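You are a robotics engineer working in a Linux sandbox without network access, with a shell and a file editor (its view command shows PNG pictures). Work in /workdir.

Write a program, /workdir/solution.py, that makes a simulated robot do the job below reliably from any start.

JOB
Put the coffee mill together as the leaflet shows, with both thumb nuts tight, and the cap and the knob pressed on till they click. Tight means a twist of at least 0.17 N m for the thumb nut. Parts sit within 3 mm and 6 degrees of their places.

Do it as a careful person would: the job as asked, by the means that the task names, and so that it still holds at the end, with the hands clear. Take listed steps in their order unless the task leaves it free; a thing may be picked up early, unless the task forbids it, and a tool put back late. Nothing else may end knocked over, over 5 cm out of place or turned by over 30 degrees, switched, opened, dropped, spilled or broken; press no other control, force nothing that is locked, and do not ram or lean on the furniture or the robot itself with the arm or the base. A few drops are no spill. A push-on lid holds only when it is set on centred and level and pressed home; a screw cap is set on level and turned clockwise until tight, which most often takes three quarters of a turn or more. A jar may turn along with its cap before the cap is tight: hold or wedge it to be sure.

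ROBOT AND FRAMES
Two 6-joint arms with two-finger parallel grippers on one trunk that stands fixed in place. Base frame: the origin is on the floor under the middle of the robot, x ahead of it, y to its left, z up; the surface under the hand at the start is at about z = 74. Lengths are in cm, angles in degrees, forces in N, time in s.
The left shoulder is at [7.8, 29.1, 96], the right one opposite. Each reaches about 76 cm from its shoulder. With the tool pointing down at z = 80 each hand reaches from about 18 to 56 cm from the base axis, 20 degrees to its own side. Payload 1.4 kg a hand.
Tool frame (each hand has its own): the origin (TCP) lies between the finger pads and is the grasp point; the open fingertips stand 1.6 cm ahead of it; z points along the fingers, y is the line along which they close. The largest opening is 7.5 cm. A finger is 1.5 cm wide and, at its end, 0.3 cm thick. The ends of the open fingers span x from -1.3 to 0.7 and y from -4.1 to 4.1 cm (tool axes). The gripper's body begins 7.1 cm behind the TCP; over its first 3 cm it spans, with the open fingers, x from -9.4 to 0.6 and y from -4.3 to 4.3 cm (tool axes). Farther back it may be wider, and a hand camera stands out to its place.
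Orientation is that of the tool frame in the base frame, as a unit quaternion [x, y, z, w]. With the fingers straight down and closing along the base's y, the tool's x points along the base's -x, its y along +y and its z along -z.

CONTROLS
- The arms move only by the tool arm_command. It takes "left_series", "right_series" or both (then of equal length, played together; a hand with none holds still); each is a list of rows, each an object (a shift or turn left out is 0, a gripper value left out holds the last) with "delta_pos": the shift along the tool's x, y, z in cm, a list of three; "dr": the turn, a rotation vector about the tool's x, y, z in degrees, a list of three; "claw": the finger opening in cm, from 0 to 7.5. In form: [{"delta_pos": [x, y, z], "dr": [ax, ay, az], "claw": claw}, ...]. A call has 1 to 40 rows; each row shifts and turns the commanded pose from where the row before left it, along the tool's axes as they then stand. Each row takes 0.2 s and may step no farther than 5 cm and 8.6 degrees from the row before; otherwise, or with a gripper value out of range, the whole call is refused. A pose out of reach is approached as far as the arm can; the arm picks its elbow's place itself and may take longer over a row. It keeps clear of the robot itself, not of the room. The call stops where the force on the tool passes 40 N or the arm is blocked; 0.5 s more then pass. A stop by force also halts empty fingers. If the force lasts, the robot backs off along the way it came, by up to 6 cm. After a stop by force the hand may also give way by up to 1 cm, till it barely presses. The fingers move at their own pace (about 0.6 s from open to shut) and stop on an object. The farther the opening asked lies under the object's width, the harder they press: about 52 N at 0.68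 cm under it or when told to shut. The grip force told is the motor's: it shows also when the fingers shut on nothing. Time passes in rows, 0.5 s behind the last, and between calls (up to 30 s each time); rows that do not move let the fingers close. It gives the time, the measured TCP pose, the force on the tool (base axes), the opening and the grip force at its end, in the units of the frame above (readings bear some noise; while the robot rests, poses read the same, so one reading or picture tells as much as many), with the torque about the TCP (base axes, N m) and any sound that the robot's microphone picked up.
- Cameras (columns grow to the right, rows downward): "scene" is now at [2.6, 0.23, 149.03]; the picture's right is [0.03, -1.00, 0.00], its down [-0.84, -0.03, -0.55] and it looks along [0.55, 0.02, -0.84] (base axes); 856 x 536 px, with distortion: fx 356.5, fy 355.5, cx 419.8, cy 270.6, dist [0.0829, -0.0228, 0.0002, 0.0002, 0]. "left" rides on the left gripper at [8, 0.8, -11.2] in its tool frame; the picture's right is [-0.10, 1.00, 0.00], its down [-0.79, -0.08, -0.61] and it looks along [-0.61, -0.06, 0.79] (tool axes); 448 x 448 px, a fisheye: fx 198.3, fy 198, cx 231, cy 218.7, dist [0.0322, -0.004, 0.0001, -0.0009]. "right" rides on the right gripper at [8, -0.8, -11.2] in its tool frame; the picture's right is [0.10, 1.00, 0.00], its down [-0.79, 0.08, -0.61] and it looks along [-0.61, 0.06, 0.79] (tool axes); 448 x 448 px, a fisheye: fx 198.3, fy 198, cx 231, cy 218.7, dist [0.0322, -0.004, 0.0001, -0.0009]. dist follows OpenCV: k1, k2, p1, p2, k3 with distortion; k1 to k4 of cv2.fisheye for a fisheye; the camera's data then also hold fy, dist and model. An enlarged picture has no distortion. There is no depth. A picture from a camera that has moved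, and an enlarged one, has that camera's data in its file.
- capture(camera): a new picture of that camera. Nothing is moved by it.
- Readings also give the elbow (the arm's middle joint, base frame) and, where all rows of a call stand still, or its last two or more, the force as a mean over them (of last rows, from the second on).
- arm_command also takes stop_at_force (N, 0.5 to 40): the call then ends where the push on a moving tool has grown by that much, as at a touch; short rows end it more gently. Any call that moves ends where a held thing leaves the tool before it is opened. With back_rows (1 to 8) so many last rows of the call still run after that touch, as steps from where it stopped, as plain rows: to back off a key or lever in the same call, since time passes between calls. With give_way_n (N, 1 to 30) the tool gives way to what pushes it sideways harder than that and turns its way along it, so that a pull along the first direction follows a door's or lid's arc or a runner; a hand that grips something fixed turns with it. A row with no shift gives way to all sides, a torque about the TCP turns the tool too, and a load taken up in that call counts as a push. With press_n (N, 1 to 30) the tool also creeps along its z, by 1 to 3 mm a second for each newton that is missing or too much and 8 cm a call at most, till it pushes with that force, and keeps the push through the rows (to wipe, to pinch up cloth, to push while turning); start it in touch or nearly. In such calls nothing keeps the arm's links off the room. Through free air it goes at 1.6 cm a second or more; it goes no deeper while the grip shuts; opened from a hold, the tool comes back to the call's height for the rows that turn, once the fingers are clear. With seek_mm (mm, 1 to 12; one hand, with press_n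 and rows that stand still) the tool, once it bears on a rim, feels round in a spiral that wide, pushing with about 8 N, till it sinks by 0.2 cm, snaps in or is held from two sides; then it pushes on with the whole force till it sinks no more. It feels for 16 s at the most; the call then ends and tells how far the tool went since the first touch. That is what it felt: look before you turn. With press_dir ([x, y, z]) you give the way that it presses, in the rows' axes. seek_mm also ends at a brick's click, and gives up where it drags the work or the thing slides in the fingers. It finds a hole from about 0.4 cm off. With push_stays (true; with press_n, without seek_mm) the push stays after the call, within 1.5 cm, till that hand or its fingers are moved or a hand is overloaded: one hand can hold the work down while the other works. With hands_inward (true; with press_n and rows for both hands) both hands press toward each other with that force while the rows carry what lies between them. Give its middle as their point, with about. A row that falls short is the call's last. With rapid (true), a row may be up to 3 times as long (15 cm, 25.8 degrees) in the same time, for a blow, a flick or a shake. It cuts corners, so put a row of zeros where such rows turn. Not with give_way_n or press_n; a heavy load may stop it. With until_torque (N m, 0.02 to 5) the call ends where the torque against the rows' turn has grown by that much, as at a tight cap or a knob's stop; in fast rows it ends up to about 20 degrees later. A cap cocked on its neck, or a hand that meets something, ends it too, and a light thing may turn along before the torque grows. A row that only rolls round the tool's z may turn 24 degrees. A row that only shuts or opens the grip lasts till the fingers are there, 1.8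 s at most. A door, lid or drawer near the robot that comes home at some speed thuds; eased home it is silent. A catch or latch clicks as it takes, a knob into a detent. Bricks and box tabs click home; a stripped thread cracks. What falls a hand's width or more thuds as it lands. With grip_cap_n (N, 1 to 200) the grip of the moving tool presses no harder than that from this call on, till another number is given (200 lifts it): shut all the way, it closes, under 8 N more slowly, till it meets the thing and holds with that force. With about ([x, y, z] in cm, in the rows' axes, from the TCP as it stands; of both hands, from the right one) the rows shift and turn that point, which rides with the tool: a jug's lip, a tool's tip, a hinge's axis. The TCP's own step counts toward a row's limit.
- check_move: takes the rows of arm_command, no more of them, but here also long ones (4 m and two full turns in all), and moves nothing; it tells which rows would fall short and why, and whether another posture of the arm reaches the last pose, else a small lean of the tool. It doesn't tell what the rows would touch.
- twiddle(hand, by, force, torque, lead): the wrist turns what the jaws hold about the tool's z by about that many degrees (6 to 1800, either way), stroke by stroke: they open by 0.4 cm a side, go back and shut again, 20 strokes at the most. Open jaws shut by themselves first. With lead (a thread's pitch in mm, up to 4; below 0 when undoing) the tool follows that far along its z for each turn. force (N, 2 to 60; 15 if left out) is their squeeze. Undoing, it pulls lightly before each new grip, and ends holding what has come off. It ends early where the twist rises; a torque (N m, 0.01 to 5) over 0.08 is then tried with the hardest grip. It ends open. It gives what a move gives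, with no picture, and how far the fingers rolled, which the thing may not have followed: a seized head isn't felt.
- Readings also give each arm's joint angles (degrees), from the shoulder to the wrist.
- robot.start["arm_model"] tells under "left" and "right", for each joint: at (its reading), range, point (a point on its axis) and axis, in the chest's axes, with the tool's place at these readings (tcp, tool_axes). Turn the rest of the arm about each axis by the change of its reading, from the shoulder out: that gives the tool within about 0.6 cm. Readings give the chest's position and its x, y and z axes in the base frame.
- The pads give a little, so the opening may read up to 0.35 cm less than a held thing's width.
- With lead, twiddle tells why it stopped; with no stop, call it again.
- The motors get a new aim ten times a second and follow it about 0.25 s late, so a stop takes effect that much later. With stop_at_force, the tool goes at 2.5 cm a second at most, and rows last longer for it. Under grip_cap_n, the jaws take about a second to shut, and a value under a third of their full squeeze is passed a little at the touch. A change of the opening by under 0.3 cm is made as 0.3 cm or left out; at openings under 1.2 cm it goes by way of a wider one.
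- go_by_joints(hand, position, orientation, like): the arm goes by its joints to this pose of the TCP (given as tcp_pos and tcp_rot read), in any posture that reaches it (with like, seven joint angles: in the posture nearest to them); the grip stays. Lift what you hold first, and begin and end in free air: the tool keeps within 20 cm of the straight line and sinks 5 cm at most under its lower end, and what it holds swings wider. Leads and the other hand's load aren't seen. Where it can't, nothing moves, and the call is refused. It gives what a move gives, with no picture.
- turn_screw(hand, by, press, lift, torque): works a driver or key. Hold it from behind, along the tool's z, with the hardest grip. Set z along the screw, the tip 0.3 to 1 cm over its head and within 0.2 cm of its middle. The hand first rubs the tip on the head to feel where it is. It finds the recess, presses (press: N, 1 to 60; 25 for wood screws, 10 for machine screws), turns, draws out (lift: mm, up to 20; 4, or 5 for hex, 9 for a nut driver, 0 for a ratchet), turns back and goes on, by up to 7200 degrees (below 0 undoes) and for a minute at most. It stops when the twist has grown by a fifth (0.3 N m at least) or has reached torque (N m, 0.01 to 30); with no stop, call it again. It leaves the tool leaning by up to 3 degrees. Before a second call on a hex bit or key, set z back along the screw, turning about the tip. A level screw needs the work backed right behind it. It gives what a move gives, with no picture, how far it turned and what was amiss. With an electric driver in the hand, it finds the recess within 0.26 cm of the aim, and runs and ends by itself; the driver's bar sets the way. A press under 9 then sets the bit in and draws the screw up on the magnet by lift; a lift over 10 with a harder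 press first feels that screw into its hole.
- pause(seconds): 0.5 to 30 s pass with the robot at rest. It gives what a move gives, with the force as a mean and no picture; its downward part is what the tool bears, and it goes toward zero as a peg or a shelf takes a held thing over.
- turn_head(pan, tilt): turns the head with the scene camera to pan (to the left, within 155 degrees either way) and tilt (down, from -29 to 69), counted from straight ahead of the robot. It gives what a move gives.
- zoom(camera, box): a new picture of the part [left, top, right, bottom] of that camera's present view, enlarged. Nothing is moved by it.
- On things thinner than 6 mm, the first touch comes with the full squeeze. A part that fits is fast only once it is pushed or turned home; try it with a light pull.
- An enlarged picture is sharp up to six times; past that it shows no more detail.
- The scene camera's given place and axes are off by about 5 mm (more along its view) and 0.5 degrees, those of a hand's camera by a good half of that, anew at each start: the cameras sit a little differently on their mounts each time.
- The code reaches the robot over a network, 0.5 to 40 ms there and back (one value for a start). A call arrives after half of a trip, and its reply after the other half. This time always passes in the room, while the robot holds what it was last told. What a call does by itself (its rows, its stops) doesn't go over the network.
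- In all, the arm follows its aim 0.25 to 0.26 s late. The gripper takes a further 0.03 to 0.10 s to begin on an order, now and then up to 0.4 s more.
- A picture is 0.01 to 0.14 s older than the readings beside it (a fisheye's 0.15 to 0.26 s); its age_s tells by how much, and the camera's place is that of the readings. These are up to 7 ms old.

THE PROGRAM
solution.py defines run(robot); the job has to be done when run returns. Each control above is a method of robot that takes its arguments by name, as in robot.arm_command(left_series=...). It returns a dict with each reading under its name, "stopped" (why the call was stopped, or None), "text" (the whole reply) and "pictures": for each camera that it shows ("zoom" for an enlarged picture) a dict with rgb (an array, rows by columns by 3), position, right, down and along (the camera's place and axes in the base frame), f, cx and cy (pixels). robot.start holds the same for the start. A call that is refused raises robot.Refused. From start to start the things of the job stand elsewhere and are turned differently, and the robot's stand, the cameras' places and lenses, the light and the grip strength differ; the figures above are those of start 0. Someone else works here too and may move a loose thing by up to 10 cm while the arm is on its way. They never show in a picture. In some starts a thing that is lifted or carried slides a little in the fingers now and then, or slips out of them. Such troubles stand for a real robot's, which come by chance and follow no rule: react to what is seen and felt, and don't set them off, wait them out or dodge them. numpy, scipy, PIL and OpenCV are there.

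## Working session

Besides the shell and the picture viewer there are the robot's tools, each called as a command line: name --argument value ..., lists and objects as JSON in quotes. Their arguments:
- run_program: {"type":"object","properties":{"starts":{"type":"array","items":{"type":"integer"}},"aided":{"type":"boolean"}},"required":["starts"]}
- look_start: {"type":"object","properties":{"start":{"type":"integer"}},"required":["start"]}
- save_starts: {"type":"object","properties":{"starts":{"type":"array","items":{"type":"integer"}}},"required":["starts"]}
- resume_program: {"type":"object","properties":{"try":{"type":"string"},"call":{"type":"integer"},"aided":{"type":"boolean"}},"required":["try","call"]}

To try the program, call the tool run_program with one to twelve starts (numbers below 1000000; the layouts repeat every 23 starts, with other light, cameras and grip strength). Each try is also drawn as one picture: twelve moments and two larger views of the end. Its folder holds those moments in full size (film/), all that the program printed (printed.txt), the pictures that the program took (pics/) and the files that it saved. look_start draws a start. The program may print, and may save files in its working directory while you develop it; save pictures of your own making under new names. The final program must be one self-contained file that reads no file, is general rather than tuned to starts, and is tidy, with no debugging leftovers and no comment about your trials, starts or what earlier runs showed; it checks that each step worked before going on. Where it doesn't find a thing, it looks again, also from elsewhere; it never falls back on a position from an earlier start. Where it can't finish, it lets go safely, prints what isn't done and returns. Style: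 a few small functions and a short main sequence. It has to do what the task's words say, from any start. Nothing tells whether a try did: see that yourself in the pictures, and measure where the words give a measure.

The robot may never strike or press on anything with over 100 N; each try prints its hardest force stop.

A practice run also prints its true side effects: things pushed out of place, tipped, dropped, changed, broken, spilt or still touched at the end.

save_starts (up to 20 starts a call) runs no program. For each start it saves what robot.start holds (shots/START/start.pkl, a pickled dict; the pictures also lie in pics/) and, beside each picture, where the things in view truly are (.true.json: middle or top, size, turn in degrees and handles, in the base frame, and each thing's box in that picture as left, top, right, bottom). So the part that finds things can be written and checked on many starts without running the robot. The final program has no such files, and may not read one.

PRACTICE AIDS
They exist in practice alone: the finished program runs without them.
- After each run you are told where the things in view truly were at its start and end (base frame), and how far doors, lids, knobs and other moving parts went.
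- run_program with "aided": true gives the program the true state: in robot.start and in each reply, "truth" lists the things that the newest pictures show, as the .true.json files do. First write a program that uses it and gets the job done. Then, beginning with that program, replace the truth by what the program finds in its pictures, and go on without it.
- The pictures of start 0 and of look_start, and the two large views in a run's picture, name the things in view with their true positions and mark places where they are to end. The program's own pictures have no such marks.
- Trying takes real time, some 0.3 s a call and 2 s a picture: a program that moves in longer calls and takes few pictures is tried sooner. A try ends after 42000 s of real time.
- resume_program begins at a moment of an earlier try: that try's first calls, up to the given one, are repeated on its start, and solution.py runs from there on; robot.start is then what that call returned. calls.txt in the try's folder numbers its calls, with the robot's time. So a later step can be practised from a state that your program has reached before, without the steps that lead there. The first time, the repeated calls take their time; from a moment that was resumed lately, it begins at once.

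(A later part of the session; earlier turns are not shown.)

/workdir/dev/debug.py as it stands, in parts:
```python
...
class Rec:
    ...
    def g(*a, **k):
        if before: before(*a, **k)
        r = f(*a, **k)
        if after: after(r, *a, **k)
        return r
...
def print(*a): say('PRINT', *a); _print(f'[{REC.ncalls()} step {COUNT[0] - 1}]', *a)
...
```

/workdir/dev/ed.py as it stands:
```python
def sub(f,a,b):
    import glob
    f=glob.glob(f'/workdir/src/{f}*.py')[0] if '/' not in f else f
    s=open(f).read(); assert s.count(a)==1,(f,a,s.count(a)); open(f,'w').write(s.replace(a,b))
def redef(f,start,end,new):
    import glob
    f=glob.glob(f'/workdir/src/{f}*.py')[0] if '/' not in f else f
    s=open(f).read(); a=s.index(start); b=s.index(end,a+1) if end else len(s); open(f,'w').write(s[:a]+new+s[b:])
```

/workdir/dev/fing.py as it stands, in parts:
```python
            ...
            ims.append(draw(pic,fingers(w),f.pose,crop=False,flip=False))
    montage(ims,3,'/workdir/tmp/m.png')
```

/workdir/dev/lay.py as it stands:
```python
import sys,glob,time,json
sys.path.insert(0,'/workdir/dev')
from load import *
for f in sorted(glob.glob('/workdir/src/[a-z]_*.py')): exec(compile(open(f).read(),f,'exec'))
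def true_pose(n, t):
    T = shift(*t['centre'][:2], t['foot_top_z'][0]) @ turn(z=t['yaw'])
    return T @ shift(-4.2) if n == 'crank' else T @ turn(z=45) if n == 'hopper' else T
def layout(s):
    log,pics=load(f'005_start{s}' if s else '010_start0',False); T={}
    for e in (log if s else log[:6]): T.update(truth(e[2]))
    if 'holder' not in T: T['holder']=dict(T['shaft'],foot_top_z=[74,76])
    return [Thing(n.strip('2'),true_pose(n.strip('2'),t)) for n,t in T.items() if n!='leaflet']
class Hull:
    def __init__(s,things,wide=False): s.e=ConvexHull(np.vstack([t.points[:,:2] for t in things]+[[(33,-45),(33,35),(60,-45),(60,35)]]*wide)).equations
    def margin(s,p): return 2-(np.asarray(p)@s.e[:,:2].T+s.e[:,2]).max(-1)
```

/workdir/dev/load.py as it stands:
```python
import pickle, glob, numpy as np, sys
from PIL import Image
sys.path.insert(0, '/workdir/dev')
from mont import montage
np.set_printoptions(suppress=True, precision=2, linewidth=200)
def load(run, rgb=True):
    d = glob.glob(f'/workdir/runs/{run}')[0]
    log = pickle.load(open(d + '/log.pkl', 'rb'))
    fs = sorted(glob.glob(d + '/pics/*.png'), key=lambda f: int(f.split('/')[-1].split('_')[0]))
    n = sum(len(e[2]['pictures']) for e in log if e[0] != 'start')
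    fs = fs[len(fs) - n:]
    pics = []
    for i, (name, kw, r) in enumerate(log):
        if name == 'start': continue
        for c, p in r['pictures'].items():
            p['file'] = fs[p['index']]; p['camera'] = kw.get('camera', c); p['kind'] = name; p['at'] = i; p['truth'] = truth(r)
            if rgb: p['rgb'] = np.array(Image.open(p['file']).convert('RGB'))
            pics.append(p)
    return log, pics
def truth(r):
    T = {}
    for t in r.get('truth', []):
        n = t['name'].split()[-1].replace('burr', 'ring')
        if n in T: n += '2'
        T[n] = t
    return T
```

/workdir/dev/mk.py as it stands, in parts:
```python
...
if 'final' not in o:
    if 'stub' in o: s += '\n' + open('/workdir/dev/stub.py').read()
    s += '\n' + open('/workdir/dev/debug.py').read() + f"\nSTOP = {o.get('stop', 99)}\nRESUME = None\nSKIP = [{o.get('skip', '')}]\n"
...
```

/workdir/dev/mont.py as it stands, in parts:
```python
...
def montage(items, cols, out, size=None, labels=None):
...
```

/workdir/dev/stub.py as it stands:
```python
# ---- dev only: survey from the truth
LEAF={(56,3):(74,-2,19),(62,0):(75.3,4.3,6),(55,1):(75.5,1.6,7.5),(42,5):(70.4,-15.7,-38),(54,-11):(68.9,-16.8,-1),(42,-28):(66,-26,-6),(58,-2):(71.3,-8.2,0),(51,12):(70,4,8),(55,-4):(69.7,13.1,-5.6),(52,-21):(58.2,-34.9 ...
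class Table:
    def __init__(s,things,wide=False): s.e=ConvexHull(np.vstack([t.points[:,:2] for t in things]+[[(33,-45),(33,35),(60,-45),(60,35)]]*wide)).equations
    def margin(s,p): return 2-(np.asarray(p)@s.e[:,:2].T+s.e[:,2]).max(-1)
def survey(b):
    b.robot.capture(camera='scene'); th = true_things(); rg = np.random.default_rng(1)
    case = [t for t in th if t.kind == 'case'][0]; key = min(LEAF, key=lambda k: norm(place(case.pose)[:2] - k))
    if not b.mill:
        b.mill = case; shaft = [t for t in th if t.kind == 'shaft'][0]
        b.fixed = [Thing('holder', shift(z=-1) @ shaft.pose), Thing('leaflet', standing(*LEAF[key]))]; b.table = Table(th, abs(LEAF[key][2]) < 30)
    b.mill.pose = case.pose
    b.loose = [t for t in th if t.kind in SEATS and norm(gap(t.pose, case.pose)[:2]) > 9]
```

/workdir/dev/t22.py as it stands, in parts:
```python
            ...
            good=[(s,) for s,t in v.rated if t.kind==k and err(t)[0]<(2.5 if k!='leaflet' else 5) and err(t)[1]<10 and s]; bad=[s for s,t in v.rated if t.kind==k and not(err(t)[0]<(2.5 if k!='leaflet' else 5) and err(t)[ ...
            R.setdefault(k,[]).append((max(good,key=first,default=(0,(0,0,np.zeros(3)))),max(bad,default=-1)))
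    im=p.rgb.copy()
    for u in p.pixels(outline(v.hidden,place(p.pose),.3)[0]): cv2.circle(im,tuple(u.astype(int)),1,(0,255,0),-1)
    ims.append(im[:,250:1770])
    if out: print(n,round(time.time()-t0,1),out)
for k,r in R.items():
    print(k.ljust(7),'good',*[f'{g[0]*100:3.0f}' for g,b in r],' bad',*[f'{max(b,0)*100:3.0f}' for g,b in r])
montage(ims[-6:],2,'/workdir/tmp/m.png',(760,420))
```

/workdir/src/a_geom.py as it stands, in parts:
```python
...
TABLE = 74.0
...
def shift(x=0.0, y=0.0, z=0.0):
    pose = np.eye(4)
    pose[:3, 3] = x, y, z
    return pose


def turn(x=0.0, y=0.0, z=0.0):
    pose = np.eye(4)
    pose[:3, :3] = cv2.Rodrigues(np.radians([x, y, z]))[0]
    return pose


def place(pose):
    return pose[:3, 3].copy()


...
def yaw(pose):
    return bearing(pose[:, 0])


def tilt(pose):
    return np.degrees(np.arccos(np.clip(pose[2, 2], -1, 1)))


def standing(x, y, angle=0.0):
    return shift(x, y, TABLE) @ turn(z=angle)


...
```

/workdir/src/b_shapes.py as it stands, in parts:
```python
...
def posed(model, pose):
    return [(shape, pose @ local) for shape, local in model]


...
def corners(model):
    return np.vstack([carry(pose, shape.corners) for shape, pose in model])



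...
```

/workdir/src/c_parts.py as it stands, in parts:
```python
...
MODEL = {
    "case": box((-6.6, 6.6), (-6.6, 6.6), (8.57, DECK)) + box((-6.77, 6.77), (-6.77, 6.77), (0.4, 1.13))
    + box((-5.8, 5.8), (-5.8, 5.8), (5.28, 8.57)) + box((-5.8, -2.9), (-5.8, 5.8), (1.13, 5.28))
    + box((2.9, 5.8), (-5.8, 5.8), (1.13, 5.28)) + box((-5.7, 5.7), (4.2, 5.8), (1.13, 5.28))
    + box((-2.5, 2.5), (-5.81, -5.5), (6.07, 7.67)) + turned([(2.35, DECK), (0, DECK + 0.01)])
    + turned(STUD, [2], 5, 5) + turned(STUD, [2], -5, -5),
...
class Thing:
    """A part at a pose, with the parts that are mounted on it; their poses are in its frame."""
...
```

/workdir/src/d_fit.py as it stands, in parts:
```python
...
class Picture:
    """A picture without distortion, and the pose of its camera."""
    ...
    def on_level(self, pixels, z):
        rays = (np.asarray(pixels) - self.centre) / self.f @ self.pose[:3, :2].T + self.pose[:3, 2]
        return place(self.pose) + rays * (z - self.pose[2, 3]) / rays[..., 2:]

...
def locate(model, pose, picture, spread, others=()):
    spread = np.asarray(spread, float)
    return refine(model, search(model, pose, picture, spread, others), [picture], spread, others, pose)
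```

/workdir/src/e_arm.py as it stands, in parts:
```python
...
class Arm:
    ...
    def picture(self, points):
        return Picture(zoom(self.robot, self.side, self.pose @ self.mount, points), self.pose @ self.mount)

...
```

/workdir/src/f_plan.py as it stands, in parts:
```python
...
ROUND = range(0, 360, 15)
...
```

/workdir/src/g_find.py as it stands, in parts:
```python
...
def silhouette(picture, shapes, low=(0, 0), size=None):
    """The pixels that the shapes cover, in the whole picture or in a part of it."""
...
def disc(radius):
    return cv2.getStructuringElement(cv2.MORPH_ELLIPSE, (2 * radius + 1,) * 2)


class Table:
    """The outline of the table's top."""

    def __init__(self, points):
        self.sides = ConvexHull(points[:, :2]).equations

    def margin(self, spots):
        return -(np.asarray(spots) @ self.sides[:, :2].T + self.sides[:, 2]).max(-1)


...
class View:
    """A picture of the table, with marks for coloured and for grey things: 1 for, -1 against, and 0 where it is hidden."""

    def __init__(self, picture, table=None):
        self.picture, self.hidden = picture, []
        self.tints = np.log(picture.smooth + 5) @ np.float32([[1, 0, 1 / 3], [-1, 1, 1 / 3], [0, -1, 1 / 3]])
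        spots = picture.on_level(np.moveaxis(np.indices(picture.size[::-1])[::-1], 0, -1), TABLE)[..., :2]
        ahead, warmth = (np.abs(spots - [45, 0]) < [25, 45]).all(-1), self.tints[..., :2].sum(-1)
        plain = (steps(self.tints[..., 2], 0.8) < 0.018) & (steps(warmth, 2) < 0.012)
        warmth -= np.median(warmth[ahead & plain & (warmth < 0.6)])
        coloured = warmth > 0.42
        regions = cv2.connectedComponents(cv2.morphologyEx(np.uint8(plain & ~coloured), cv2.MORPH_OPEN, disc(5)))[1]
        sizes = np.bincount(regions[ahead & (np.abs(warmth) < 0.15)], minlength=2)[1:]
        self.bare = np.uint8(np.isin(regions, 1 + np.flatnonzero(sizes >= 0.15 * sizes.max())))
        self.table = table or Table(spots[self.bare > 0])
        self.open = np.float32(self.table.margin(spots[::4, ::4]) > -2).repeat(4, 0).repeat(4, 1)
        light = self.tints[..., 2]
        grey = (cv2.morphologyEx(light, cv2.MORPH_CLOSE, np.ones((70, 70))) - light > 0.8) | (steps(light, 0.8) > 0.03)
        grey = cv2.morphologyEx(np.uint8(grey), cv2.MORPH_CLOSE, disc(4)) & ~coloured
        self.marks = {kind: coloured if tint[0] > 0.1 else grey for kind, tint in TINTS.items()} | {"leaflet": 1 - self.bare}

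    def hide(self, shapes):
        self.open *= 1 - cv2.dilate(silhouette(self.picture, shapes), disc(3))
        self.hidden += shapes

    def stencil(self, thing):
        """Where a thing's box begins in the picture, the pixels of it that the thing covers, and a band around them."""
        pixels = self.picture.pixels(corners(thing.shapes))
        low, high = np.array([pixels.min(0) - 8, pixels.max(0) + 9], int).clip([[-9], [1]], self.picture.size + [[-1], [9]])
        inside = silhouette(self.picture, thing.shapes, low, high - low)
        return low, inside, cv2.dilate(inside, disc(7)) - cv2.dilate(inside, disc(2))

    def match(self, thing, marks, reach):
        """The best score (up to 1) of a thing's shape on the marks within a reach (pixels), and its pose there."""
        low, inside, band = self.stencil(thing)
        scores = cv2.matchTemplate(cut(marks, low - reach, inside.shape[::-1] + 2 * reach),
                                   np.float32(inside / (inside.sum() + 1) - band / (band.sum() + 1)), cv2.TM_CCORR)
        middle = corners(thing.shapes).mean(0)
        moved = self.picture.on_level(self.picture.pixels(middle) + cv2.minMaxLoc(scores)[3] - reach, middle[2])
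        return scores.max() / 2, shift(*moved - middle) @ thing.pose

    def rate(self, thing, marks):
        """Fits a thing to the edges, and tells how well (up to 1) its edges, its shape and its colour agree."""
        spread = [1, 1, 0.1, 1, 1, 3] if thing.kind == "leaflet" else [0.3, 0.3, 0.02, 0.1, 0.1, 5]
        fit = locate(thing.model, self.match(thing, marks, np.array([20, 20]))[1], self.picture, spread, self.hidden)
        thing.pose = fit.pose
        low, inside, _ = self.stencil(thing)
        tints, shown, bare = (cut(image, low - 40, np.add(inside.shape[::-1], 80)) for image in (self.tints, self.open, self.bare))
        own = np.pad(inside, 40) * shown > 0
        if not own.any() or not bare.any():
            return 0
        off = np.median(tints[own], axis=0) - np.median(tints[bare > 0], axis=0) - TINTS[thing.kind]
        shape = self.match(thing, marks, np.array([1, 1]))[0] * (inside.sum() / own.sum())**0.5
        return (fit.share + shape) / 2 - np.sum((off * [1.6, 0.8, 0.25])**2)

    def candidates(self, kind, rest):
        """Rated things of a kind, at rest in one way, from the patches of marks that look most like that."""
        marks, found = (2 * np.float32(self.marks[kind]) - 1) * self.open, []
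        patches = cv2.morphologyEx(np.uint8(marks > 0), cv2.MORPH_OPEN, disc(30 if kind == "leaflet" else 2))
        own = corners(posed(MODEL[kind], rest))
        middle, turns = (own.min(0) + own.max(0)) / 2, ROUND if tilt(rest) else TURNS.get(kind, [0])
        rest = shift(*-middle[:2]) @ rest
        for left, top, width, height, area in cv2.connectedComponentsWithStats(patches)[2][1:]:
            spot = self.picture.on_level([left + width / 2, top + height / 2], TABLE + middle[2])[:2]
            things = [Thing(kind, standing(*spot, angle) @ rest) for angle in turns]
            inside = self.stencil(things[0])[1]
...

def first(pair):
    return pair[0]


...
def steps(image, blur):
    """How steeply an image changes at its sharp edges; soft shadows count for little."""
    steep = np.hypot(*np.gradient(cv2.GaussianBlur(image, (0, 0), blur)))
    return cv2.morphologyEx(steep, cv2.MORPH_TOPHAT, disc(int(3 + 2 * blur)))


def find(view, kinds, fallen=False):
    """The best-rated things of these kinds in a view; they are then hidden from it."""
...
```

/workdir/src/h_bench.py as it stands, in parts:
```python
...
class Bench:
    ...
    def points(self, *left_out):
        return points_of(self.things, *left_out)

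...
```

View /workdir/tmp/m.png

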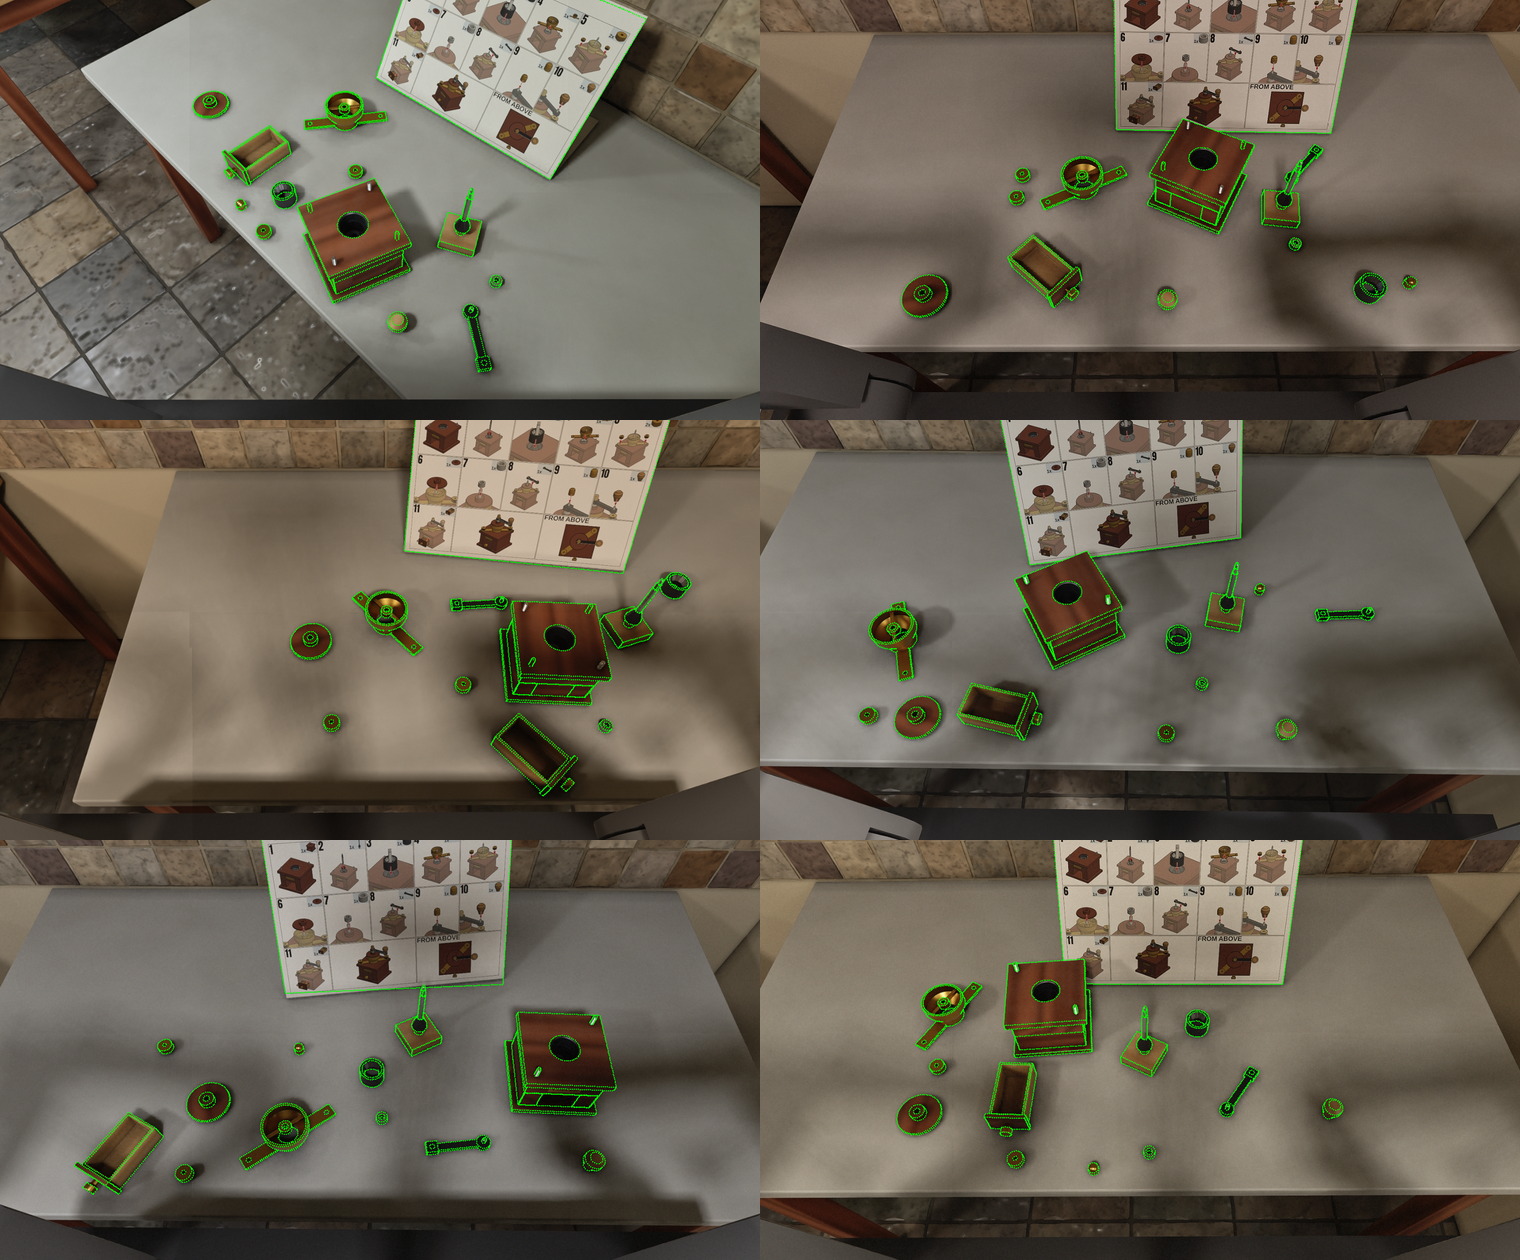

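```bash
cd /workdir/dev && python - <<'E'
from ed import *
redef('g_','    def stencil(','def first','''    def stencil(self, thing):
        """Where a thing's box begins in the picture, the pixels of it that the thing covers, and a band around them."""
        pixels, band = self.picture.pixels(corners(thing.shapes)).clip(0, self.picture.size), 40 if thing.kind == "leaflet" else 7
        low, high = np.array([pixels.min(0) - band, pixels.max(0) + band + 1], int)
        away = cv2.distanceTransform(1 - silhouette(self.picture, thing.shapes, low, high - low), cv2.DIST_L2, 3)
        return low, away == 0, (away > 2) & (away < band)

    def match(self, thing, marks, reach):
        """Shifts a thing within a reach (pixels) to where its shape suits the marks best; gives the score (up to 1)."""
        low, inside, band = self.stencil(thing)
        scores = cv2.matchTemplate(cut(marks, low - reach, np.add(inside.shape[::-1], 2 * reach)),
                                   np.float32(inside / (inside.sum() + 1) - band / (band.sum() + 1)), cv2.TM_CCORR)
        middle = corners(thing.shapes).mean(0)
        moved = self.picture.on_level(self.picture.pixels(middle) + cv2.minMaxLoc(scores)[3] - reach, middle[2])
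        thing.pose = shift(*moved - middle) @ thing.pose
        return scores.max() / 2

    def rate(self, thing, marks):
        """Fits a thing to the edges, and tells how well (up to 1) its edges, its shape and its colour agree."""
        self.match(thing, marks, 20)
        spread = [1, 1, 0.1, 1, 1, 3] if thing.kind == "leaflet" else [0.3, 0.3, 0.02, 0.1, 0.1, 5]
        fit = locate(thing.model, thing.pose, self.picture, spread, self.hidden)
        thing.pose = fit.pose
        low, inside, band = self.stencil(thing)
        tints, shown, marks = (cut(image, low, inside.shape[::-1]) for image in (self.tints, self.open, marks))
        own, beside = inside & (shown > 0), band & (marks < 0)
        if not own.any() or not beside.any():
            return 0
        off = np.median(tints[own], axis=0) - np.median(tints[beside], axis=0) - TINTS[thing.kind]
        shape = (marks[inside].mean() - marks[band].mean()) / 2 * (inside.sum() / own.sum())**0.5
        thing.off = off
        return (fit.share + shape) / 2 - np.sum((off * [1.6, 0.8, 0.25])**2)

    def candidates(self, kind, rest):
        """Rated things of a kind, at rest in one way, from the patches of marks that look most like that."""
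        def best_turn(spot, reach):
            things = [Thing(kind, standing(*spot[:2], angle) @ rest) for angle in turns]
            return max(((self.match(thing, marks, reach), thing) for thing in things), key=first)

        marks, found = (2 * np.float32(self.marks[kind]) - 1) * self.open, []
        own = corners(posed(MODEL[kind], rest))
        middle, turns = (own.min(0) + own.max(0)) / 2, ROUND if tilt(rest) else TURNS.get(kind, [0])
        rest, patches = shift(*-middle[:2]) @ rest, cv2.morphologyEx(np.uint8(marks > 0), cv2.MORPH_OPEN, disc(2))
        for left, top, width, height, area in cv2.connectedComponentsWithStats(patches)[2][1:]:
            spot = self.picture.on_level([left + width / 2, top + height / 2], TABLE + middle[2])
            inside = self.stencil(Thing(kind, standing(*spot[:2]) @ rest))[1]
            if area > 0.2 * inside.sum():
                found.append(best_turn(spot, np.maximum([width, height], max(inside.shape)) // 2))
        found = [best_turn(place(thing.pose @ inv(rest)), 30) for _, thing in sorted(found, key=first)[-4:]]
        things = [Thing(kind, thing.pose @ inv(rest) @ turn(z=end) @ rest) for _, thing in found for end in range(0, max(turns) + 1, 180)]
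        return [(self.rate(thing, marks), thing) for thing in things]


''')
sub('g_',''' | {"leaflet": 1 - self.bare}''','''
        self.marks["leaflet"] = cv2.morphologyEx(cv2.morphologyEx(grey | coloured, cv2.MORPH_CLOSE, disc(25)), cv2.MORPH_OPEN, disc(50))''')
sub('/workdir/dev/t22.py','(s,)','(s,t.off)')
sub('/workdir/dev/t22.py','(0,(0,0,np.zeros(3)))','(0,np.zeros(3))')
sub('/workdir/dev/t22.py',"100:3.0f}' for g,b in r])","100:3.0f}' for g,b in r],np.median([g[1] for g,b in r],0))")
sub('/workdir/dev/stub.py','(68,0,0)}','(68,-7,0)}')
E
python t22.py '2,6,8,9,3,4,1,10,5,7,11,12'
```

```text
6 13.2 ['leaflet 12.6 34']
9 10.4 ["MISSING {'leaflet'}"]
3 10.7 ['leaflet 6.9 26']
4 9.6 ['leaflet 11.7 23']
1 12.3 ['leaflet 72.7 6']
7 12.7 ['leaflet 3.6 1']
11 12.7 ['leaflet 2.6 1']
12 11.3 ['leaflet 2.7 1']
case    good  83  71  84  82  83  82  82  87  77  86  75  84  bad   0   0   0   0   0   0   0   0   0   9   0  40 [-0.01  0.01  0.15]
leaflet good  85   0  83   0   0   0   0  81  86  85  86  86  bad   0  45  50  25  37  38  47   0   0   0   0   0 [ 0.   -0.    0.01]
lid     good  91  95  89  88  84  89  89  90  94  95  91  92  bad  35  42  31  37  31  41  38  35  36  29  32  41 [-0.01  0.01  0.16]
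hopper  good  85  82  86  82  80  87  88  87  84  84  82  84  bad  19  26  23  19  18  23  22  20  19  21  15  18 [ 0.   -0.    0.12]
holder  good  81  79  84  78  85  83  83  82  71  85  82  82  bad  58  52  51  57  52  54  64  52  53  57  50  36 [-0.01 -0.01  0.18]
drawer  good  86  89  91  87  80  87  90  85  80  86  85  86  bad  68  65  67  71  67  59  72  57  70  66  73  67 [-0.01 -0.02  0.24]
nut     good  89  89  94  94  89  85  94  90  93  91  90  89  bad  28  30  30  35  31  35  35  35  33  34  30  27 [0.   0.   0.12]
knob    good  79  76  89  91  87  87  84  89  89  88  74  80  bad  43  55  51  49  39  45  50  46  56  55  48  56 [-0.01 -0.02  0.28]
spacer  good  86  87  92  79  81  41  90  76  81  79  76  84  bad  42  43  45  54  38  54  64  42  46  49  49  43 [ 0.01 -0.    0.14]
crank   good  86  82  80  74  61  71  85  84  80  85  77  85  bad  71  74  66  62  55  62  71  65  70  73  68  68 [ 0.02 -0.02  0.1 ]
ring    good  87  75  79  79  80  75  87  87  80  84  79  84  bad  23  22  25  35  26  23  33  33  23  28  37  23 [0.   0.   0.15]
cap     good  84  81  81  82  79  88  91  84  83  82  77  88  bad  52  50  50  61  51  51  59  50  44  51  52  51 [-0.01 -0.01  0.15]
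```

```bash
cd /workdir/dev && cat > t21.py <<'E'
from lay import *
import pickle
P=pickle.load(open('/workdir/tmp/mosaics.pkl','rb'))
ims=[]
for n in eval(sys.argv[1]):
    p=Picture(P[n],P[n]['pose']); v=View(p); im=p.rgb.copy(); im[v.open==0]//=3
    m=v.marks['leaflet']*v.open>0; im[m]=im[m]//2+np.uint8([0,120,0])
    ims.append(im)
    if n==4:
        a=p.rgb[440:540,1260:1380]; ims.append(np.hstack([(255*(a/255)**.6).astype(np.uint8),np.uint8(v.marks['spacer'][440:540,1260:1380,None]*[255,255,255])]))
montage(ims,2,'/workdir/tmp/m.png',(505,210))
E
python t21.py 1,3,4,6,9
```

```text
(no output)
```

View /workdir/tmp/m.png

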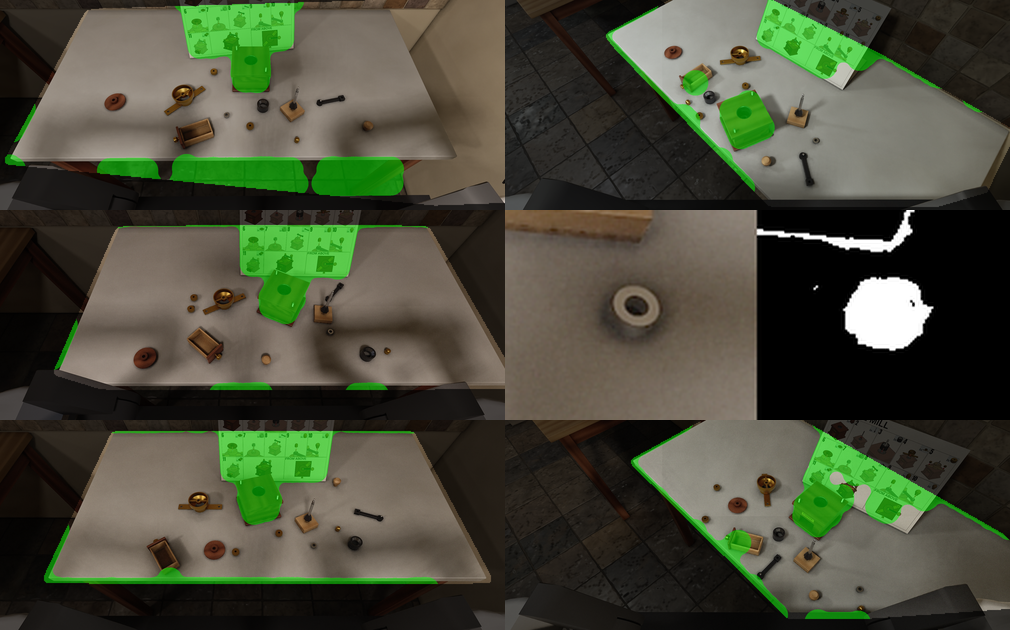

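```bash
cd /workdir/dev && python - <<'E'
from ed import *
redef('g_','    def __init__(self, picture, table','    def hide','''    def __init__(self, picture, table=None):
        self.picture, self.hidden = picture, []
        self.tints = np.log(picture.smooth + 5) @ np.float32([[1, 0, 1 / 3], [-1, 1, 1 / 3], [0, -1, 1 / 3]])
        spots = picture.on_level(np.moveaxis(np.indices(picture.size[::-1])[::-1], 0, -1), TABLE)[..., :2]
        ahead, warmth, light = (np.abs(spots - [48, 0]) < [22, 40]).all(-1), self.tints[..., :2].sum(-1), self.tints[..., 2]
        plain = (steps(light, 0.8) < 0.018) & (steps(warmth, 2) < 0.012)
        warmth -= np.median(warmth[ahead & plain & (warmth < 0.6)])
        regions = cv2.connectedComponents(opened(plain & (np.abs(cv2.blur(warmth, (7, 7))) < 0.11), 5))[1]
        sizes = np.bincount(regions[ahead], minlength=2)[1:]
        self.table = table or Table(spots[np.isin(regions, 1 + np.flatnonzero(sizes >= 0.15 * sizes.max()))])
        self.open = np.float32(self.table.margin(spots[::4, ::4]) > -4).repeat(4, 0).repeat(4, 1)
        dark, coloured = cv2.morphologyEx(light, cv2.MORPH_CLOSE, np.ones((70, 70))) - light > 0.9, warmth > 0.42
        grey = closed(dark | (steps(light, 0.8) > 0.04), 4) & ~coloured
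        self.marks = {kind: coloured if tint[0] > 0.1 else grey for kind, tint in TINTS.items()}
        self.marks["leaflet"] = opened(closed((steps(light, 0.8) > 0.025) | coloured, 30) * self.open, 50)

''')
sub('g_','cv2.morphologyEx(np.uint8(marks > 0), cv2.MORPH_OPEN, disc(2))','opened(marks > 0, 2)')
sub('g_','''class Table:''','''def opened(mask, radius):
    return cv2.morphologyEx(np.uint8(mask), cv2.MORPH_OPEN, disc(radius))


def closed(mask, radius):
    return cv2.morphologyEx(np.uint8(mask), cv2.MORPH_CLOSE, disc(radius))


class Table:''')
redef('g_','TINTS =','TURNS','''TINTS = {"case": (0.53, 0.3, -0.7), "lid": (0.56, 0.35, -0.8), "drawer": (0.3, 0.36, -0.45), "holder": (0.22, 0.35, -0.2),
         "knob": (0.22, 0.35, 0), "hopper": (0.36, 0.78, -0.85), "nut": (0.37, 0.82, -0.9), "cap": (0.3, 0.7, -0.75),
         "ring": (0.02, 0, -1.1), "crank": (0.02, 0, -1.35), "shaft": (0.04, 0, -0.7), "spacer": (0.06, 0.1, -0.4),
         "leaflet": (0, 0, 0.3)}  # against the table, as logarithms: red over green, green over blue, and brightness
''')
sub('/workdir/dev/t22.py','ims.append(im[:,250:1770])','''m=np.uint8(v.table.margin(p.on_level(np.moveaxis(np.indices((210,505))[::-1],0,-1)*4,74)[...,:2])>0)
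    im=cv2.resize(im,(505,210),interpolation=cv2.INTER_AREA); im[m>cv2.erode(m,disc(1))]=255,0,0; ims.append(im)''')
sub('/workdir/dev/t22.py',"montage(ims[-6:],2,'/workdir/tmp/m.png',(760,420))","montage(ims,3,'/workdir/tmp/m.png')")
sub('/workdir/dev/t22.py',",np.median([g[1] for g,b in r],0))",")")
E
python t22.py 'range(1,13)'
```

```text
1 10.0 ['leaflet 12.9 34']
2 9.9 ['leaflet 10.8 30']
3 10.2 ['leaflet 2.3 9']
4 10.6 ['leaflet 11.6 26', 'crank 41.4 44']
6 10.8 ['leaflet 11.2 31']
7 9.9 ['leaflet 3.3 4']
9 10.1 ['leaflet 10.1 29']
11 11.2 ['leaflet 2.6 1']
12 11.1 ['leaflet 2.7 1']
case    good  82  83  84  82  77  71  87  85  82  88  75  84  bad   0   0   0   0   0   0   0   0   0   0   0  40
leaflet good   0   0  49   0  91   0  81  84   0  90  90  87  bad  43  44   0  41   0  49   0   0  36   0   0   0
lid     good  90  91  84  89  94  95  96  89  88  90  91  92  bad  31  36  32  42  37  43  30  32  38  35  33  42
drawer  good  90  87  81  87  81  89  86  91  88  84  85  86  bad  72  69  68  59  71  65  66  67  72  56  74  67
holder  good  84  82  85  83  71  79  85  84  79  82  82  82  bad  65  58  53  53  54  51  56  50  58  50  50  35
hopper  good  89  85  81  88  84  82  84  86  82  87  82  84  bad  23  21  18  24  17  26  21  23  20  20  16  18
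spacer  good  90  90  82  47  82  86  75  92  77  79  78  84  bad  44  41  42  41  53  40  42  41  39  33  49  43
ring    good  89  90  82  76  81  78  86  83  84  89  83  86  bad  27  21  27  23  24  23  25  24  18  34  28  24
nut     good  94  89  89  85  93  89  91  94  94  90  90  90  bad  25  30  32  36  34  31  35  32  36  36  31  28
cap     good  91  84  80  88  83  81  82  82  83  84  77  88  bad  53  52  50  51  44  50  50  51  55  50  52  52
knob    good  85  80  88  87  88  76  89  89  91  89  74  80  bad  47  40  35  41  53  51  51  48  46  42  45  53
crank   good  86  87  63   0  83  83  86  82  76  86  79  87  bad  73  73  56  36  73  76  76  67  63  66  70  70
```

View /workdir/tmp/m.png

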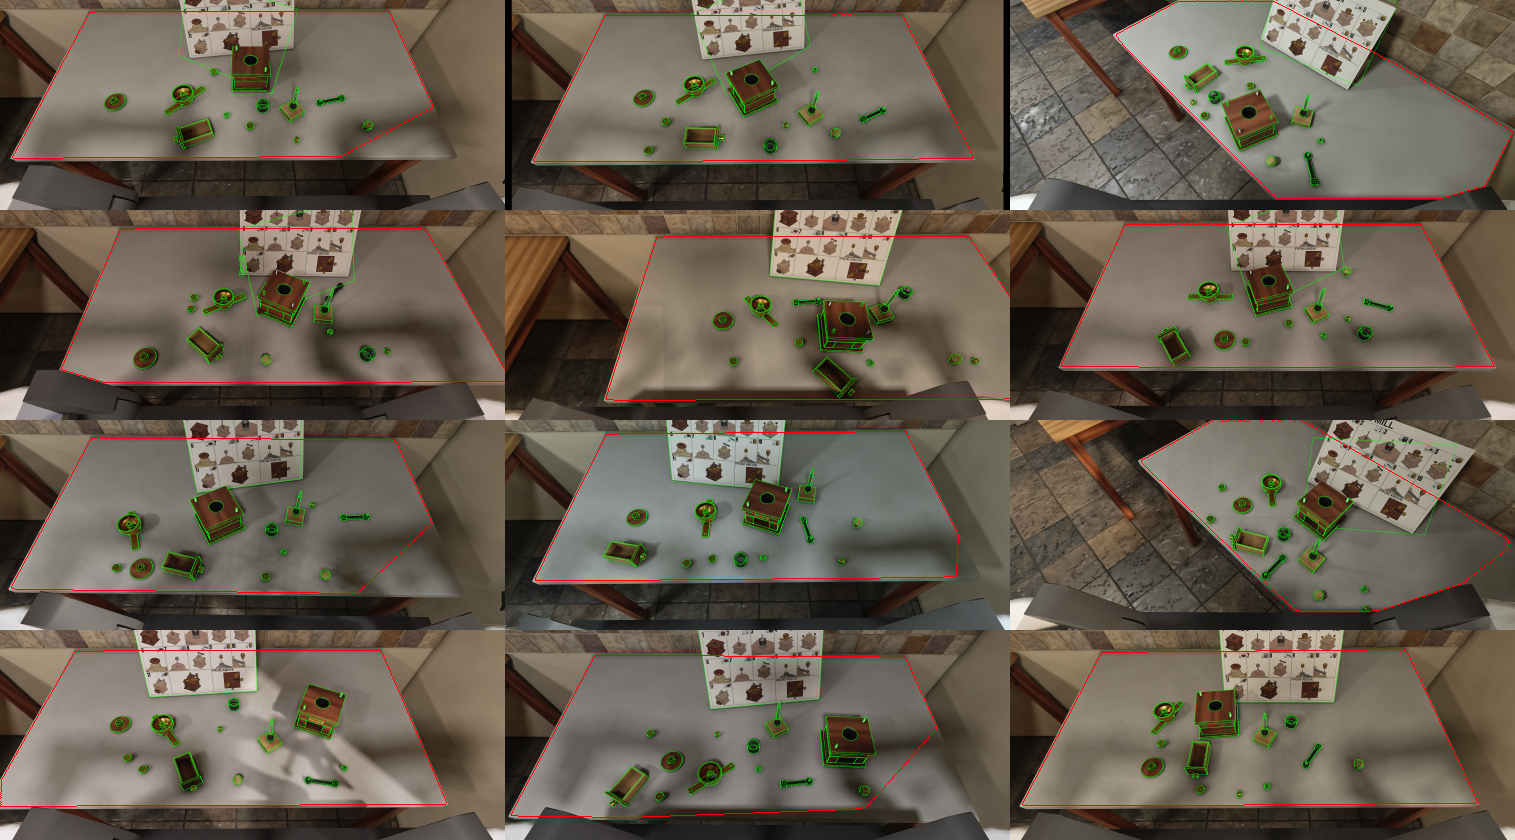

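```bash
cd /workdir/dev && python - <<'E'
from ed import *
redef('g_','        def best_turn','def first','''        def best_turn(spot, size=(0, 0)):
            things = [Thing(kind, standing(*spot[:2], angle) @ rest) for angle in turns]
            reach = np.maximum(size, max(self.stencil(things[0])[1].shape)) // 2
            return max(((self.match(thing, marks, reach), thing) for thing in things), key=first)

        marks, found = (2 * np.float32(self.marks[kind]) - 1) * self.open, []
        own = corners(posed(MODEL[kind], rest))
        middle, turns = (own.min(0) + own.max(0)) / 2, ROUND if tilt(rest) else TURNS.get(kind, [0])
        rest = shift(*-middle[:2]) @ rest
        for left, top, width, height, area in cv2.connectedComponentsWithStats(opened(marks > 0, 2))[2][1:]:
            spot = self.picture.on_level([left + width / 2, top + height / 2], TABLE + middle[2])
            if area > 0.15 * self.stencil(Thing(kind, standing(*spot[:2]) @ rest))[1].sum():
                found.append(best_turn(spot, [width, height]))
        for _ in range(2):
            found = [best_turn(place(thing.pose @ inv(rest))) for _, thing in sorted(found, key=first)[-4:]]
        things = [Thing(kind, thing.pose @ inv(rest) @ turn(z=end) @ rest) for _, thing in found for end in range(0, max(turns) + 1, 180)]
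        return [(self.rate(thing, marks), thing) for thing in things]


''')
sub('g_','''        self.match(thing, marks, 20)
''','''        self.match(thing, marks, 10)
''')
sub('g_','ConvexHull(points[:, :2]).equations','ConvexHull(cv2.boxPoints(cv2.minAreaRect(np.float32(points)))).equations')
sub('g_','"""The outline of the table\'s top."""','"""The table\'s top: the smallest rectangle around some points on it."""')
sub('g_','> -4).repeat','> -1.5).repeat')
sub('g_','thing.off = off','thing.off = np.r_[fit.share, shape, off]')
sub('/workdir/dev/t22.py',"    if out: print(n,","    print(n,np.array(cv2.minAreaRect(np.float32(g[v.table.margin(g)>0]))[1]).round(),*[t.off for s,t in sorted(v.rated,key=first) if t.kind=='spacer'][-1:],")
sub('/workdir/dev/t22.py',"R={};","R={}; g=np.mgrid[-50:150:.5,-120:120:.5].reshape(2,-1).T;")
E
python t22.py 'range(1,13)' | grep -v '^\(case\|lid\|hopper\|nut\|ring\|holder\)'
```

```text
1 [140.  72.] [ 0.88  0.93 -0.01 -0.02 -0.11] 11.4 ['leaflet 13.6 41']
2 [138.  70.] [ 0.81  0.98 -0.   -0.   -0.07] 11.5 ["MISSING {'leaflet'}"]
3 [138.  71.] [ 0.86  0.78 -0.01  0.   -0.01] 11.8 []
4 [138.  71.] [ 0.69  0.31 -0.07 -0.09  0.48] 13.0 ['leaflet 13.9 25', 'crank 54.4 92']
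5 [ 71. 139.] [ 0.85  0.81  0.01  0.02 -0.29] 13.2 []
6 [136.  69.] [ 0.78  0.94  0.   -0.01 -0.  ] 12.0 ['leaflet 10.9 34']
7 [139.  71.] [0.75 0.75 0.   0.   0.07] 12.0 ['leaflet 13.3 29']
8 [ 72. 140.] [ 0.85  1.   -0.01 -0.01  0.04] 11.7 []
9 [124.  71.] [ 0.77  0.81  0.    0.01 -0.12] 13.9 ['leaflet 10.5 30']
10 [ 71. 140.] [ 0.75  0.84  0.    0.02 -0.29] 12.0 []
11 [ 71. 138.] [ 0.7   0.86 -0.01 -0.01 -0.  ] 13.9 ['leaflet 2.6 1']
12 [ 71. 139.] [ 0.81  0.88 -0.01 -0.01  0.04] 13.4 ["MISSING {'leaflet'}"]
leaflet good   0   0  75   0  90   0   0  83   0  90  90   0  bad  43  35   0  39   0  40  38   0  36   0   0  35
drawer  good  90  87  80  87  81  89  86  91  88  84  85  86  bad  74  71  67  60  71  65  65  69  71  56  74  66
knob    good  86  80  87  87  88  79  89  90  91  89  74  80  bad  47  40  35  42  53  51  51  47  46  42  45  54
cap     good  92  84  79  87  83  80  82  82  82  84  76  87  bad  54  56  51  51  44  49  51  47  55  50  53  73
crank   good  86  87  63   0  83  83  86  82  76  86  79  87  bad  73  73  57  46  73  76  76  68  58  66  69  69
spacer  good  90  90  82  47  83  86  75  92  79  79  78  84  bad  44  65  39  43  45  48  42  41  45  43  53  63
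```

```bash
cd /workdir/dev && cat > t21.py <<'E'
from lay import *
import pickle
P=pickle.load(open('/workdir/tmp/mosaics.pkl','rb'))
n=4
p=Picture(P[n],P[n]['pose']); v=View(p); find(v,['case'])
marks=(2 * np.float32(v.marks['leaflet']) - 1) * v.open
for a in (-28,-14,0,14,28):
    t=Thing('leaflet',standing(68.9,-16.8,a)); print(a,v.match(t,marks,100),place(t.pose), v.rate(t,marks), t.off)
for s,t in v.candidates('leaflet',np.eye(4)): print(s,place(t.pose),yaw(t.pose),t.off)
print(cv2.connectedComponentsWithStats(opened(marks > 0, 2))[2])
E
python t21.py
```

```text
-28 0.6027618 [57.87 -8.85 74.  ] 0.3976599513874405 [ 0.27  0.53 -0.01 -0.02  0.01]
-14 0.6333651 [ 63.35 -13.34  74.  ] 0.8565493026540404 [ 1.    0.72 -0.02 -0.02  0.2 ]
0 0.65426093 [ 61.68 -15.74  74.  ] 0.8562731679463351 [ 1.    0.72 -0.02 -0.02  0.2 ]
14 0.63731754 [ 56.23 -18.11  74.  ] 0.37656553796362113 [ 0.19  0.57 -0.01 -0.01  0.01]
28 0.5634929 [ 57.86 -20.7   74.  ] 0.39772768140658843 [ 0.18  0.62 -0.01 -0.01  0.08]
0.38920718664171733 [ 55.39 -19.96  73.93] 23.505107028359845 [ 0.18  0.59 -0.01 -0.01 -0.01]
[[      0       0    2020     840 1604802]
 [    958      64     466     235   91313]
 [   1028     359      11      26     220]
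 [   1201     362      26      49     465]]
```

```bash
cd /workdir/dev && python - <<'E'
from ed import *
sub('g_','.clip(0, self.picture.size), 40 if','.clip(-500, self.picture.size + 50), 40 if')
sub('/workdir/dev/t22.py',"    print(n,np.array(cv2.minAreaRect(np.float32(g[v.table.margin(g)>0]))[1]).round(),*[t.off for s,t in sorted(v.rated,key=first) if t.kind=='spacer'][-1:],","    if out: print(n,")
E
python t22.py 'range(1,13)' | grep -v '^\(case\|lid\|hopper\|nut\|ring\|holder\)'; cat > t21.py <<'E'
from lay import *
import pickle
P=pickle.load(open('/workdir/tmp/mosaics.pkl','rb'))
ims=[]
for n in range(1,13):
    p=Picture(P[n],P[n]['pose']); v=View(p)
    u=p.pixels(place([t for t in layout(n) if t.kind=='spacer'][0].pose)).astype(int)-35
    ims.append(np.vstack([(255*(cut(p.rgb,u,(70,70))/255)**.7).astype(np.uint8),np.uint8(cut(v.marks['spacer'],u,(70,70))[...,None]*[255,255,255])]))
montage(ims,12,'/workdir/tmp/m.png',(120,240))
E
python t21.py
```

```text
1 14.1 ['leaflet 13.2 41']
2 14.3 ["MISSING {'leaflet'}"]
4 13.5 ['leaflet 11.7 23']
6 14.0 ['leaflet 11.2 31']
7 13.3 ['leaflet 3.6 1']
9 13.5 ['leaflet 10.5 30']
11 14.0 ['leaflet 2.6 1']
12 13.4 ['leaflet 2.7 1']
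leaflet good   0   0  72   0  82   0  79  76   0  81  83  80  bad  39  34   0  37   0  45   0   0  36   0   0   0
drawer  good  90  87  80  87  81  89  86  91  88  84  85  86  bad  74  71  67  60  71  65  65  69  71  56  74  66
knob    good  86  80  87  87  88  76  89  90  91  89  74  80  bad  47  40  35  42  53  51  51  47  46  42  45  54
cap     good  92  84  79  87  83  80  82  82  82  84  76  87  bad  54  56  51  51  44  49  51  47  55  50  53  51
spacer  good  90  90  82  47  83  86  75  92  79  79  78  84  bad  44  65  39  53  45  40  42  41  45  43  53  43
crank   good  86  87  63  73  83  83  86  82  76  86  79  87  bad  73  73  57  63  73  76  76  68  58  66  69  69
```

View /workdir/tmp/m.png

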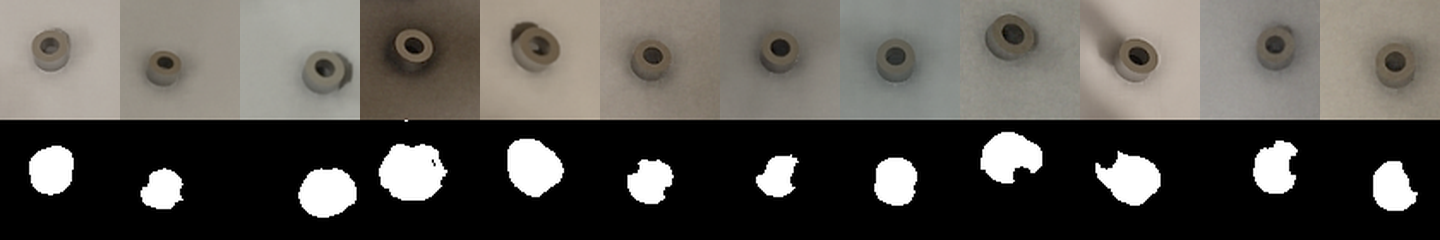

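```bash
cd /workdir/dev && python - <<'E'
from ed import *
redef('g_','        pixels, band =','    def match','''        pixels = self.picture.pixels(corners(thing.shapes)).clip(-200, self.picture.size + 50)
        low, high = np.array([pixels.min(0) - 12, pixels.max(0) + 12], int)
        away = cv2.distanceTransform(1 - silhouette(self.picture, thing.shapes, low, high - low), cv2.DIST_L2, 3)
        return low, away == 0, (away > 2) & (away < 11)

''')
redef('g_','    def match','    def rate','''    def match(self, thing, marks, reach):
        """Shifts a thing within a reach (pixels) to where its shape suits the marks best, and gives the score."""
        low, inside, band = self.stencil(thing)
        weights = np.float32(inside - band * min(1.0, inside.sum() / (band.sum() + 1)))
        scores = cv2.matchTemplate(cut(marks, low - reach, np.add(inside.shape[::-1], 2 * reach)), weights, cv2.TM_CCORR)
        middle = corners(thing.shapes).mean(0)
        moved = self.picture.on_level(self.picture.pixels(middle) + cv2.minMaxLoc(scores)[3] - reach, middle[2])
        thing.pose = shift(*moved - middle) @ thing.pose
        return scores.max() / min(inside.sum() + 1, 30000)

''')
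E
python t22.py 'range(1,13)'
```

```text
1 13.2 ["MISSING {'leaflet'}"]
7 11.2 ['leaflet 3.6 1']
11 13.1 ['leaflet 2.6 1']
12 12.9 ['leaflet 2.7 1']
case    good  82  83  84  81  77  71  87  84  81  88  75  85  bad   0   2   0   0   0   0   0   0   0   0   0   0
leaflet good   0  71  62  73  74  73  73  72  62  75  76  72  bad  32   0   0   0   0   0   0   0   0   0   0   0
lid     good  90  91  84  89  94  95  96  89  88  90  91  92  bad  41  39  34  46  40  43  38  38  43  40  40  44
drawer  good  91  87  80  88  82  89  86  91  88  84  86  85  bad  74  71  69  62  71  68  66  70  72  56  74  67
holder  good  84  81  85  83  70  79  85  84  79  82  82  82  bad  65  59  56  56  56  52  56  53  61  50  54  39
hopper  good  88  85  82  88  84  83  84  86  82  88  82  84  bad  22  24  22  26  17  27  14  25  19  20  22  18
nut     good  94  89  89  85  94  89  91  94  94  91  91  90  bad  36  39  39  44  42  37  45  42  43  44  38  37
spacer  good  92  90  87  64  87  86  75  92  81  82  80  84  bad  64  48  43  50  52  45  44  44  48  49  54  51
cap     good  92  84  79  87  83  80  82  82  82  83  76  87  bad  59  55  57  57  57  56  54  54  60  56  58  58
knob    good  86  80  87  87  88  79  89  89  91  90  74  80  bad  46  39  35  41  53  51  50  46  45  42  44  53
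ring    good  91  91  84  79  83  81  88  87  87  90  86  87  bad  28  22  29  23  25  24  26  26  41  35  41  26
crank   good  87  87  70  83  85  83  87  83  78  88  82  89  bad  75  74  63  74  75  77  77  70  65  70  72  72
```

```bash
cd /workdir/dev; cat > t21.py <<'E'
from lay import *
import pickle
P=pickle.load(open('/workdir/tmp/mosaics.pkl','rb'))
n=1
p=Picture(P[n],P[n]['pose']); v=View(p); find(v,['case'])
marks=(2 * np.float32(v.marks['leaflet']) - 1) * v.open
for a in (-42,-14,0,7,14,42):
    t=Thing('leaflet',standing(75.3,4.3,a)); print(a,v.match(t,marks,100),place(t.pose), v.rate(t,marks), t.off)
for s,t in v.candidates('leaflet',np.eye(4)): print(s,place(t.pose),yaw(t.pose),t.off, v.match(t,marks,10))
print(cv2.connectedComponentsWithStats(opened(marks > 0, 2))[2])
E
python t21.py
```

```text
-42 2.4123 [66.43 13.37 74.  ] 0.27128329238648924 [ 0.13  0.41 -0.01 -0.01  0.08]
-14 2.3352666 [68.94  7.64 74.  ] 0.4072191617796042 [ 0.41  0.41 -0.01 -0.02  0.06]
0 2.4400334 [71.84  4.88 74.  ] 0.7103298783238841 [ 0.94  0.49 -0.01 -0.02  0.18]
7 2.4766333 [72.69  3.94 74.  ] 0.6848784165812056 [ 0.99  0.38 -0.01 -0.01  0.04]
14 2.4869332 [71.98  2.68 74.  ] 0.7374134194207574 [ 0.96  0.51 -0.01 -0.02  0.16]
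42 2.3428333 [69.18 -3.99 74.  ] 0.31798529736984454 [ 0.17  0.47 -0.01 -0.02  0.09]
0.32182736052384414 [66.46 12.19 74.  ] -33.165048294807605 [ 0.13  0.51 -0.01 -0.01  0.03] 2.4628668
[[      0       0    2020     840 1608780]
 [    732      36     446     263   78404]
 [   1009     370      45       9     303]
 [    702     500     110     109    9313]]
```

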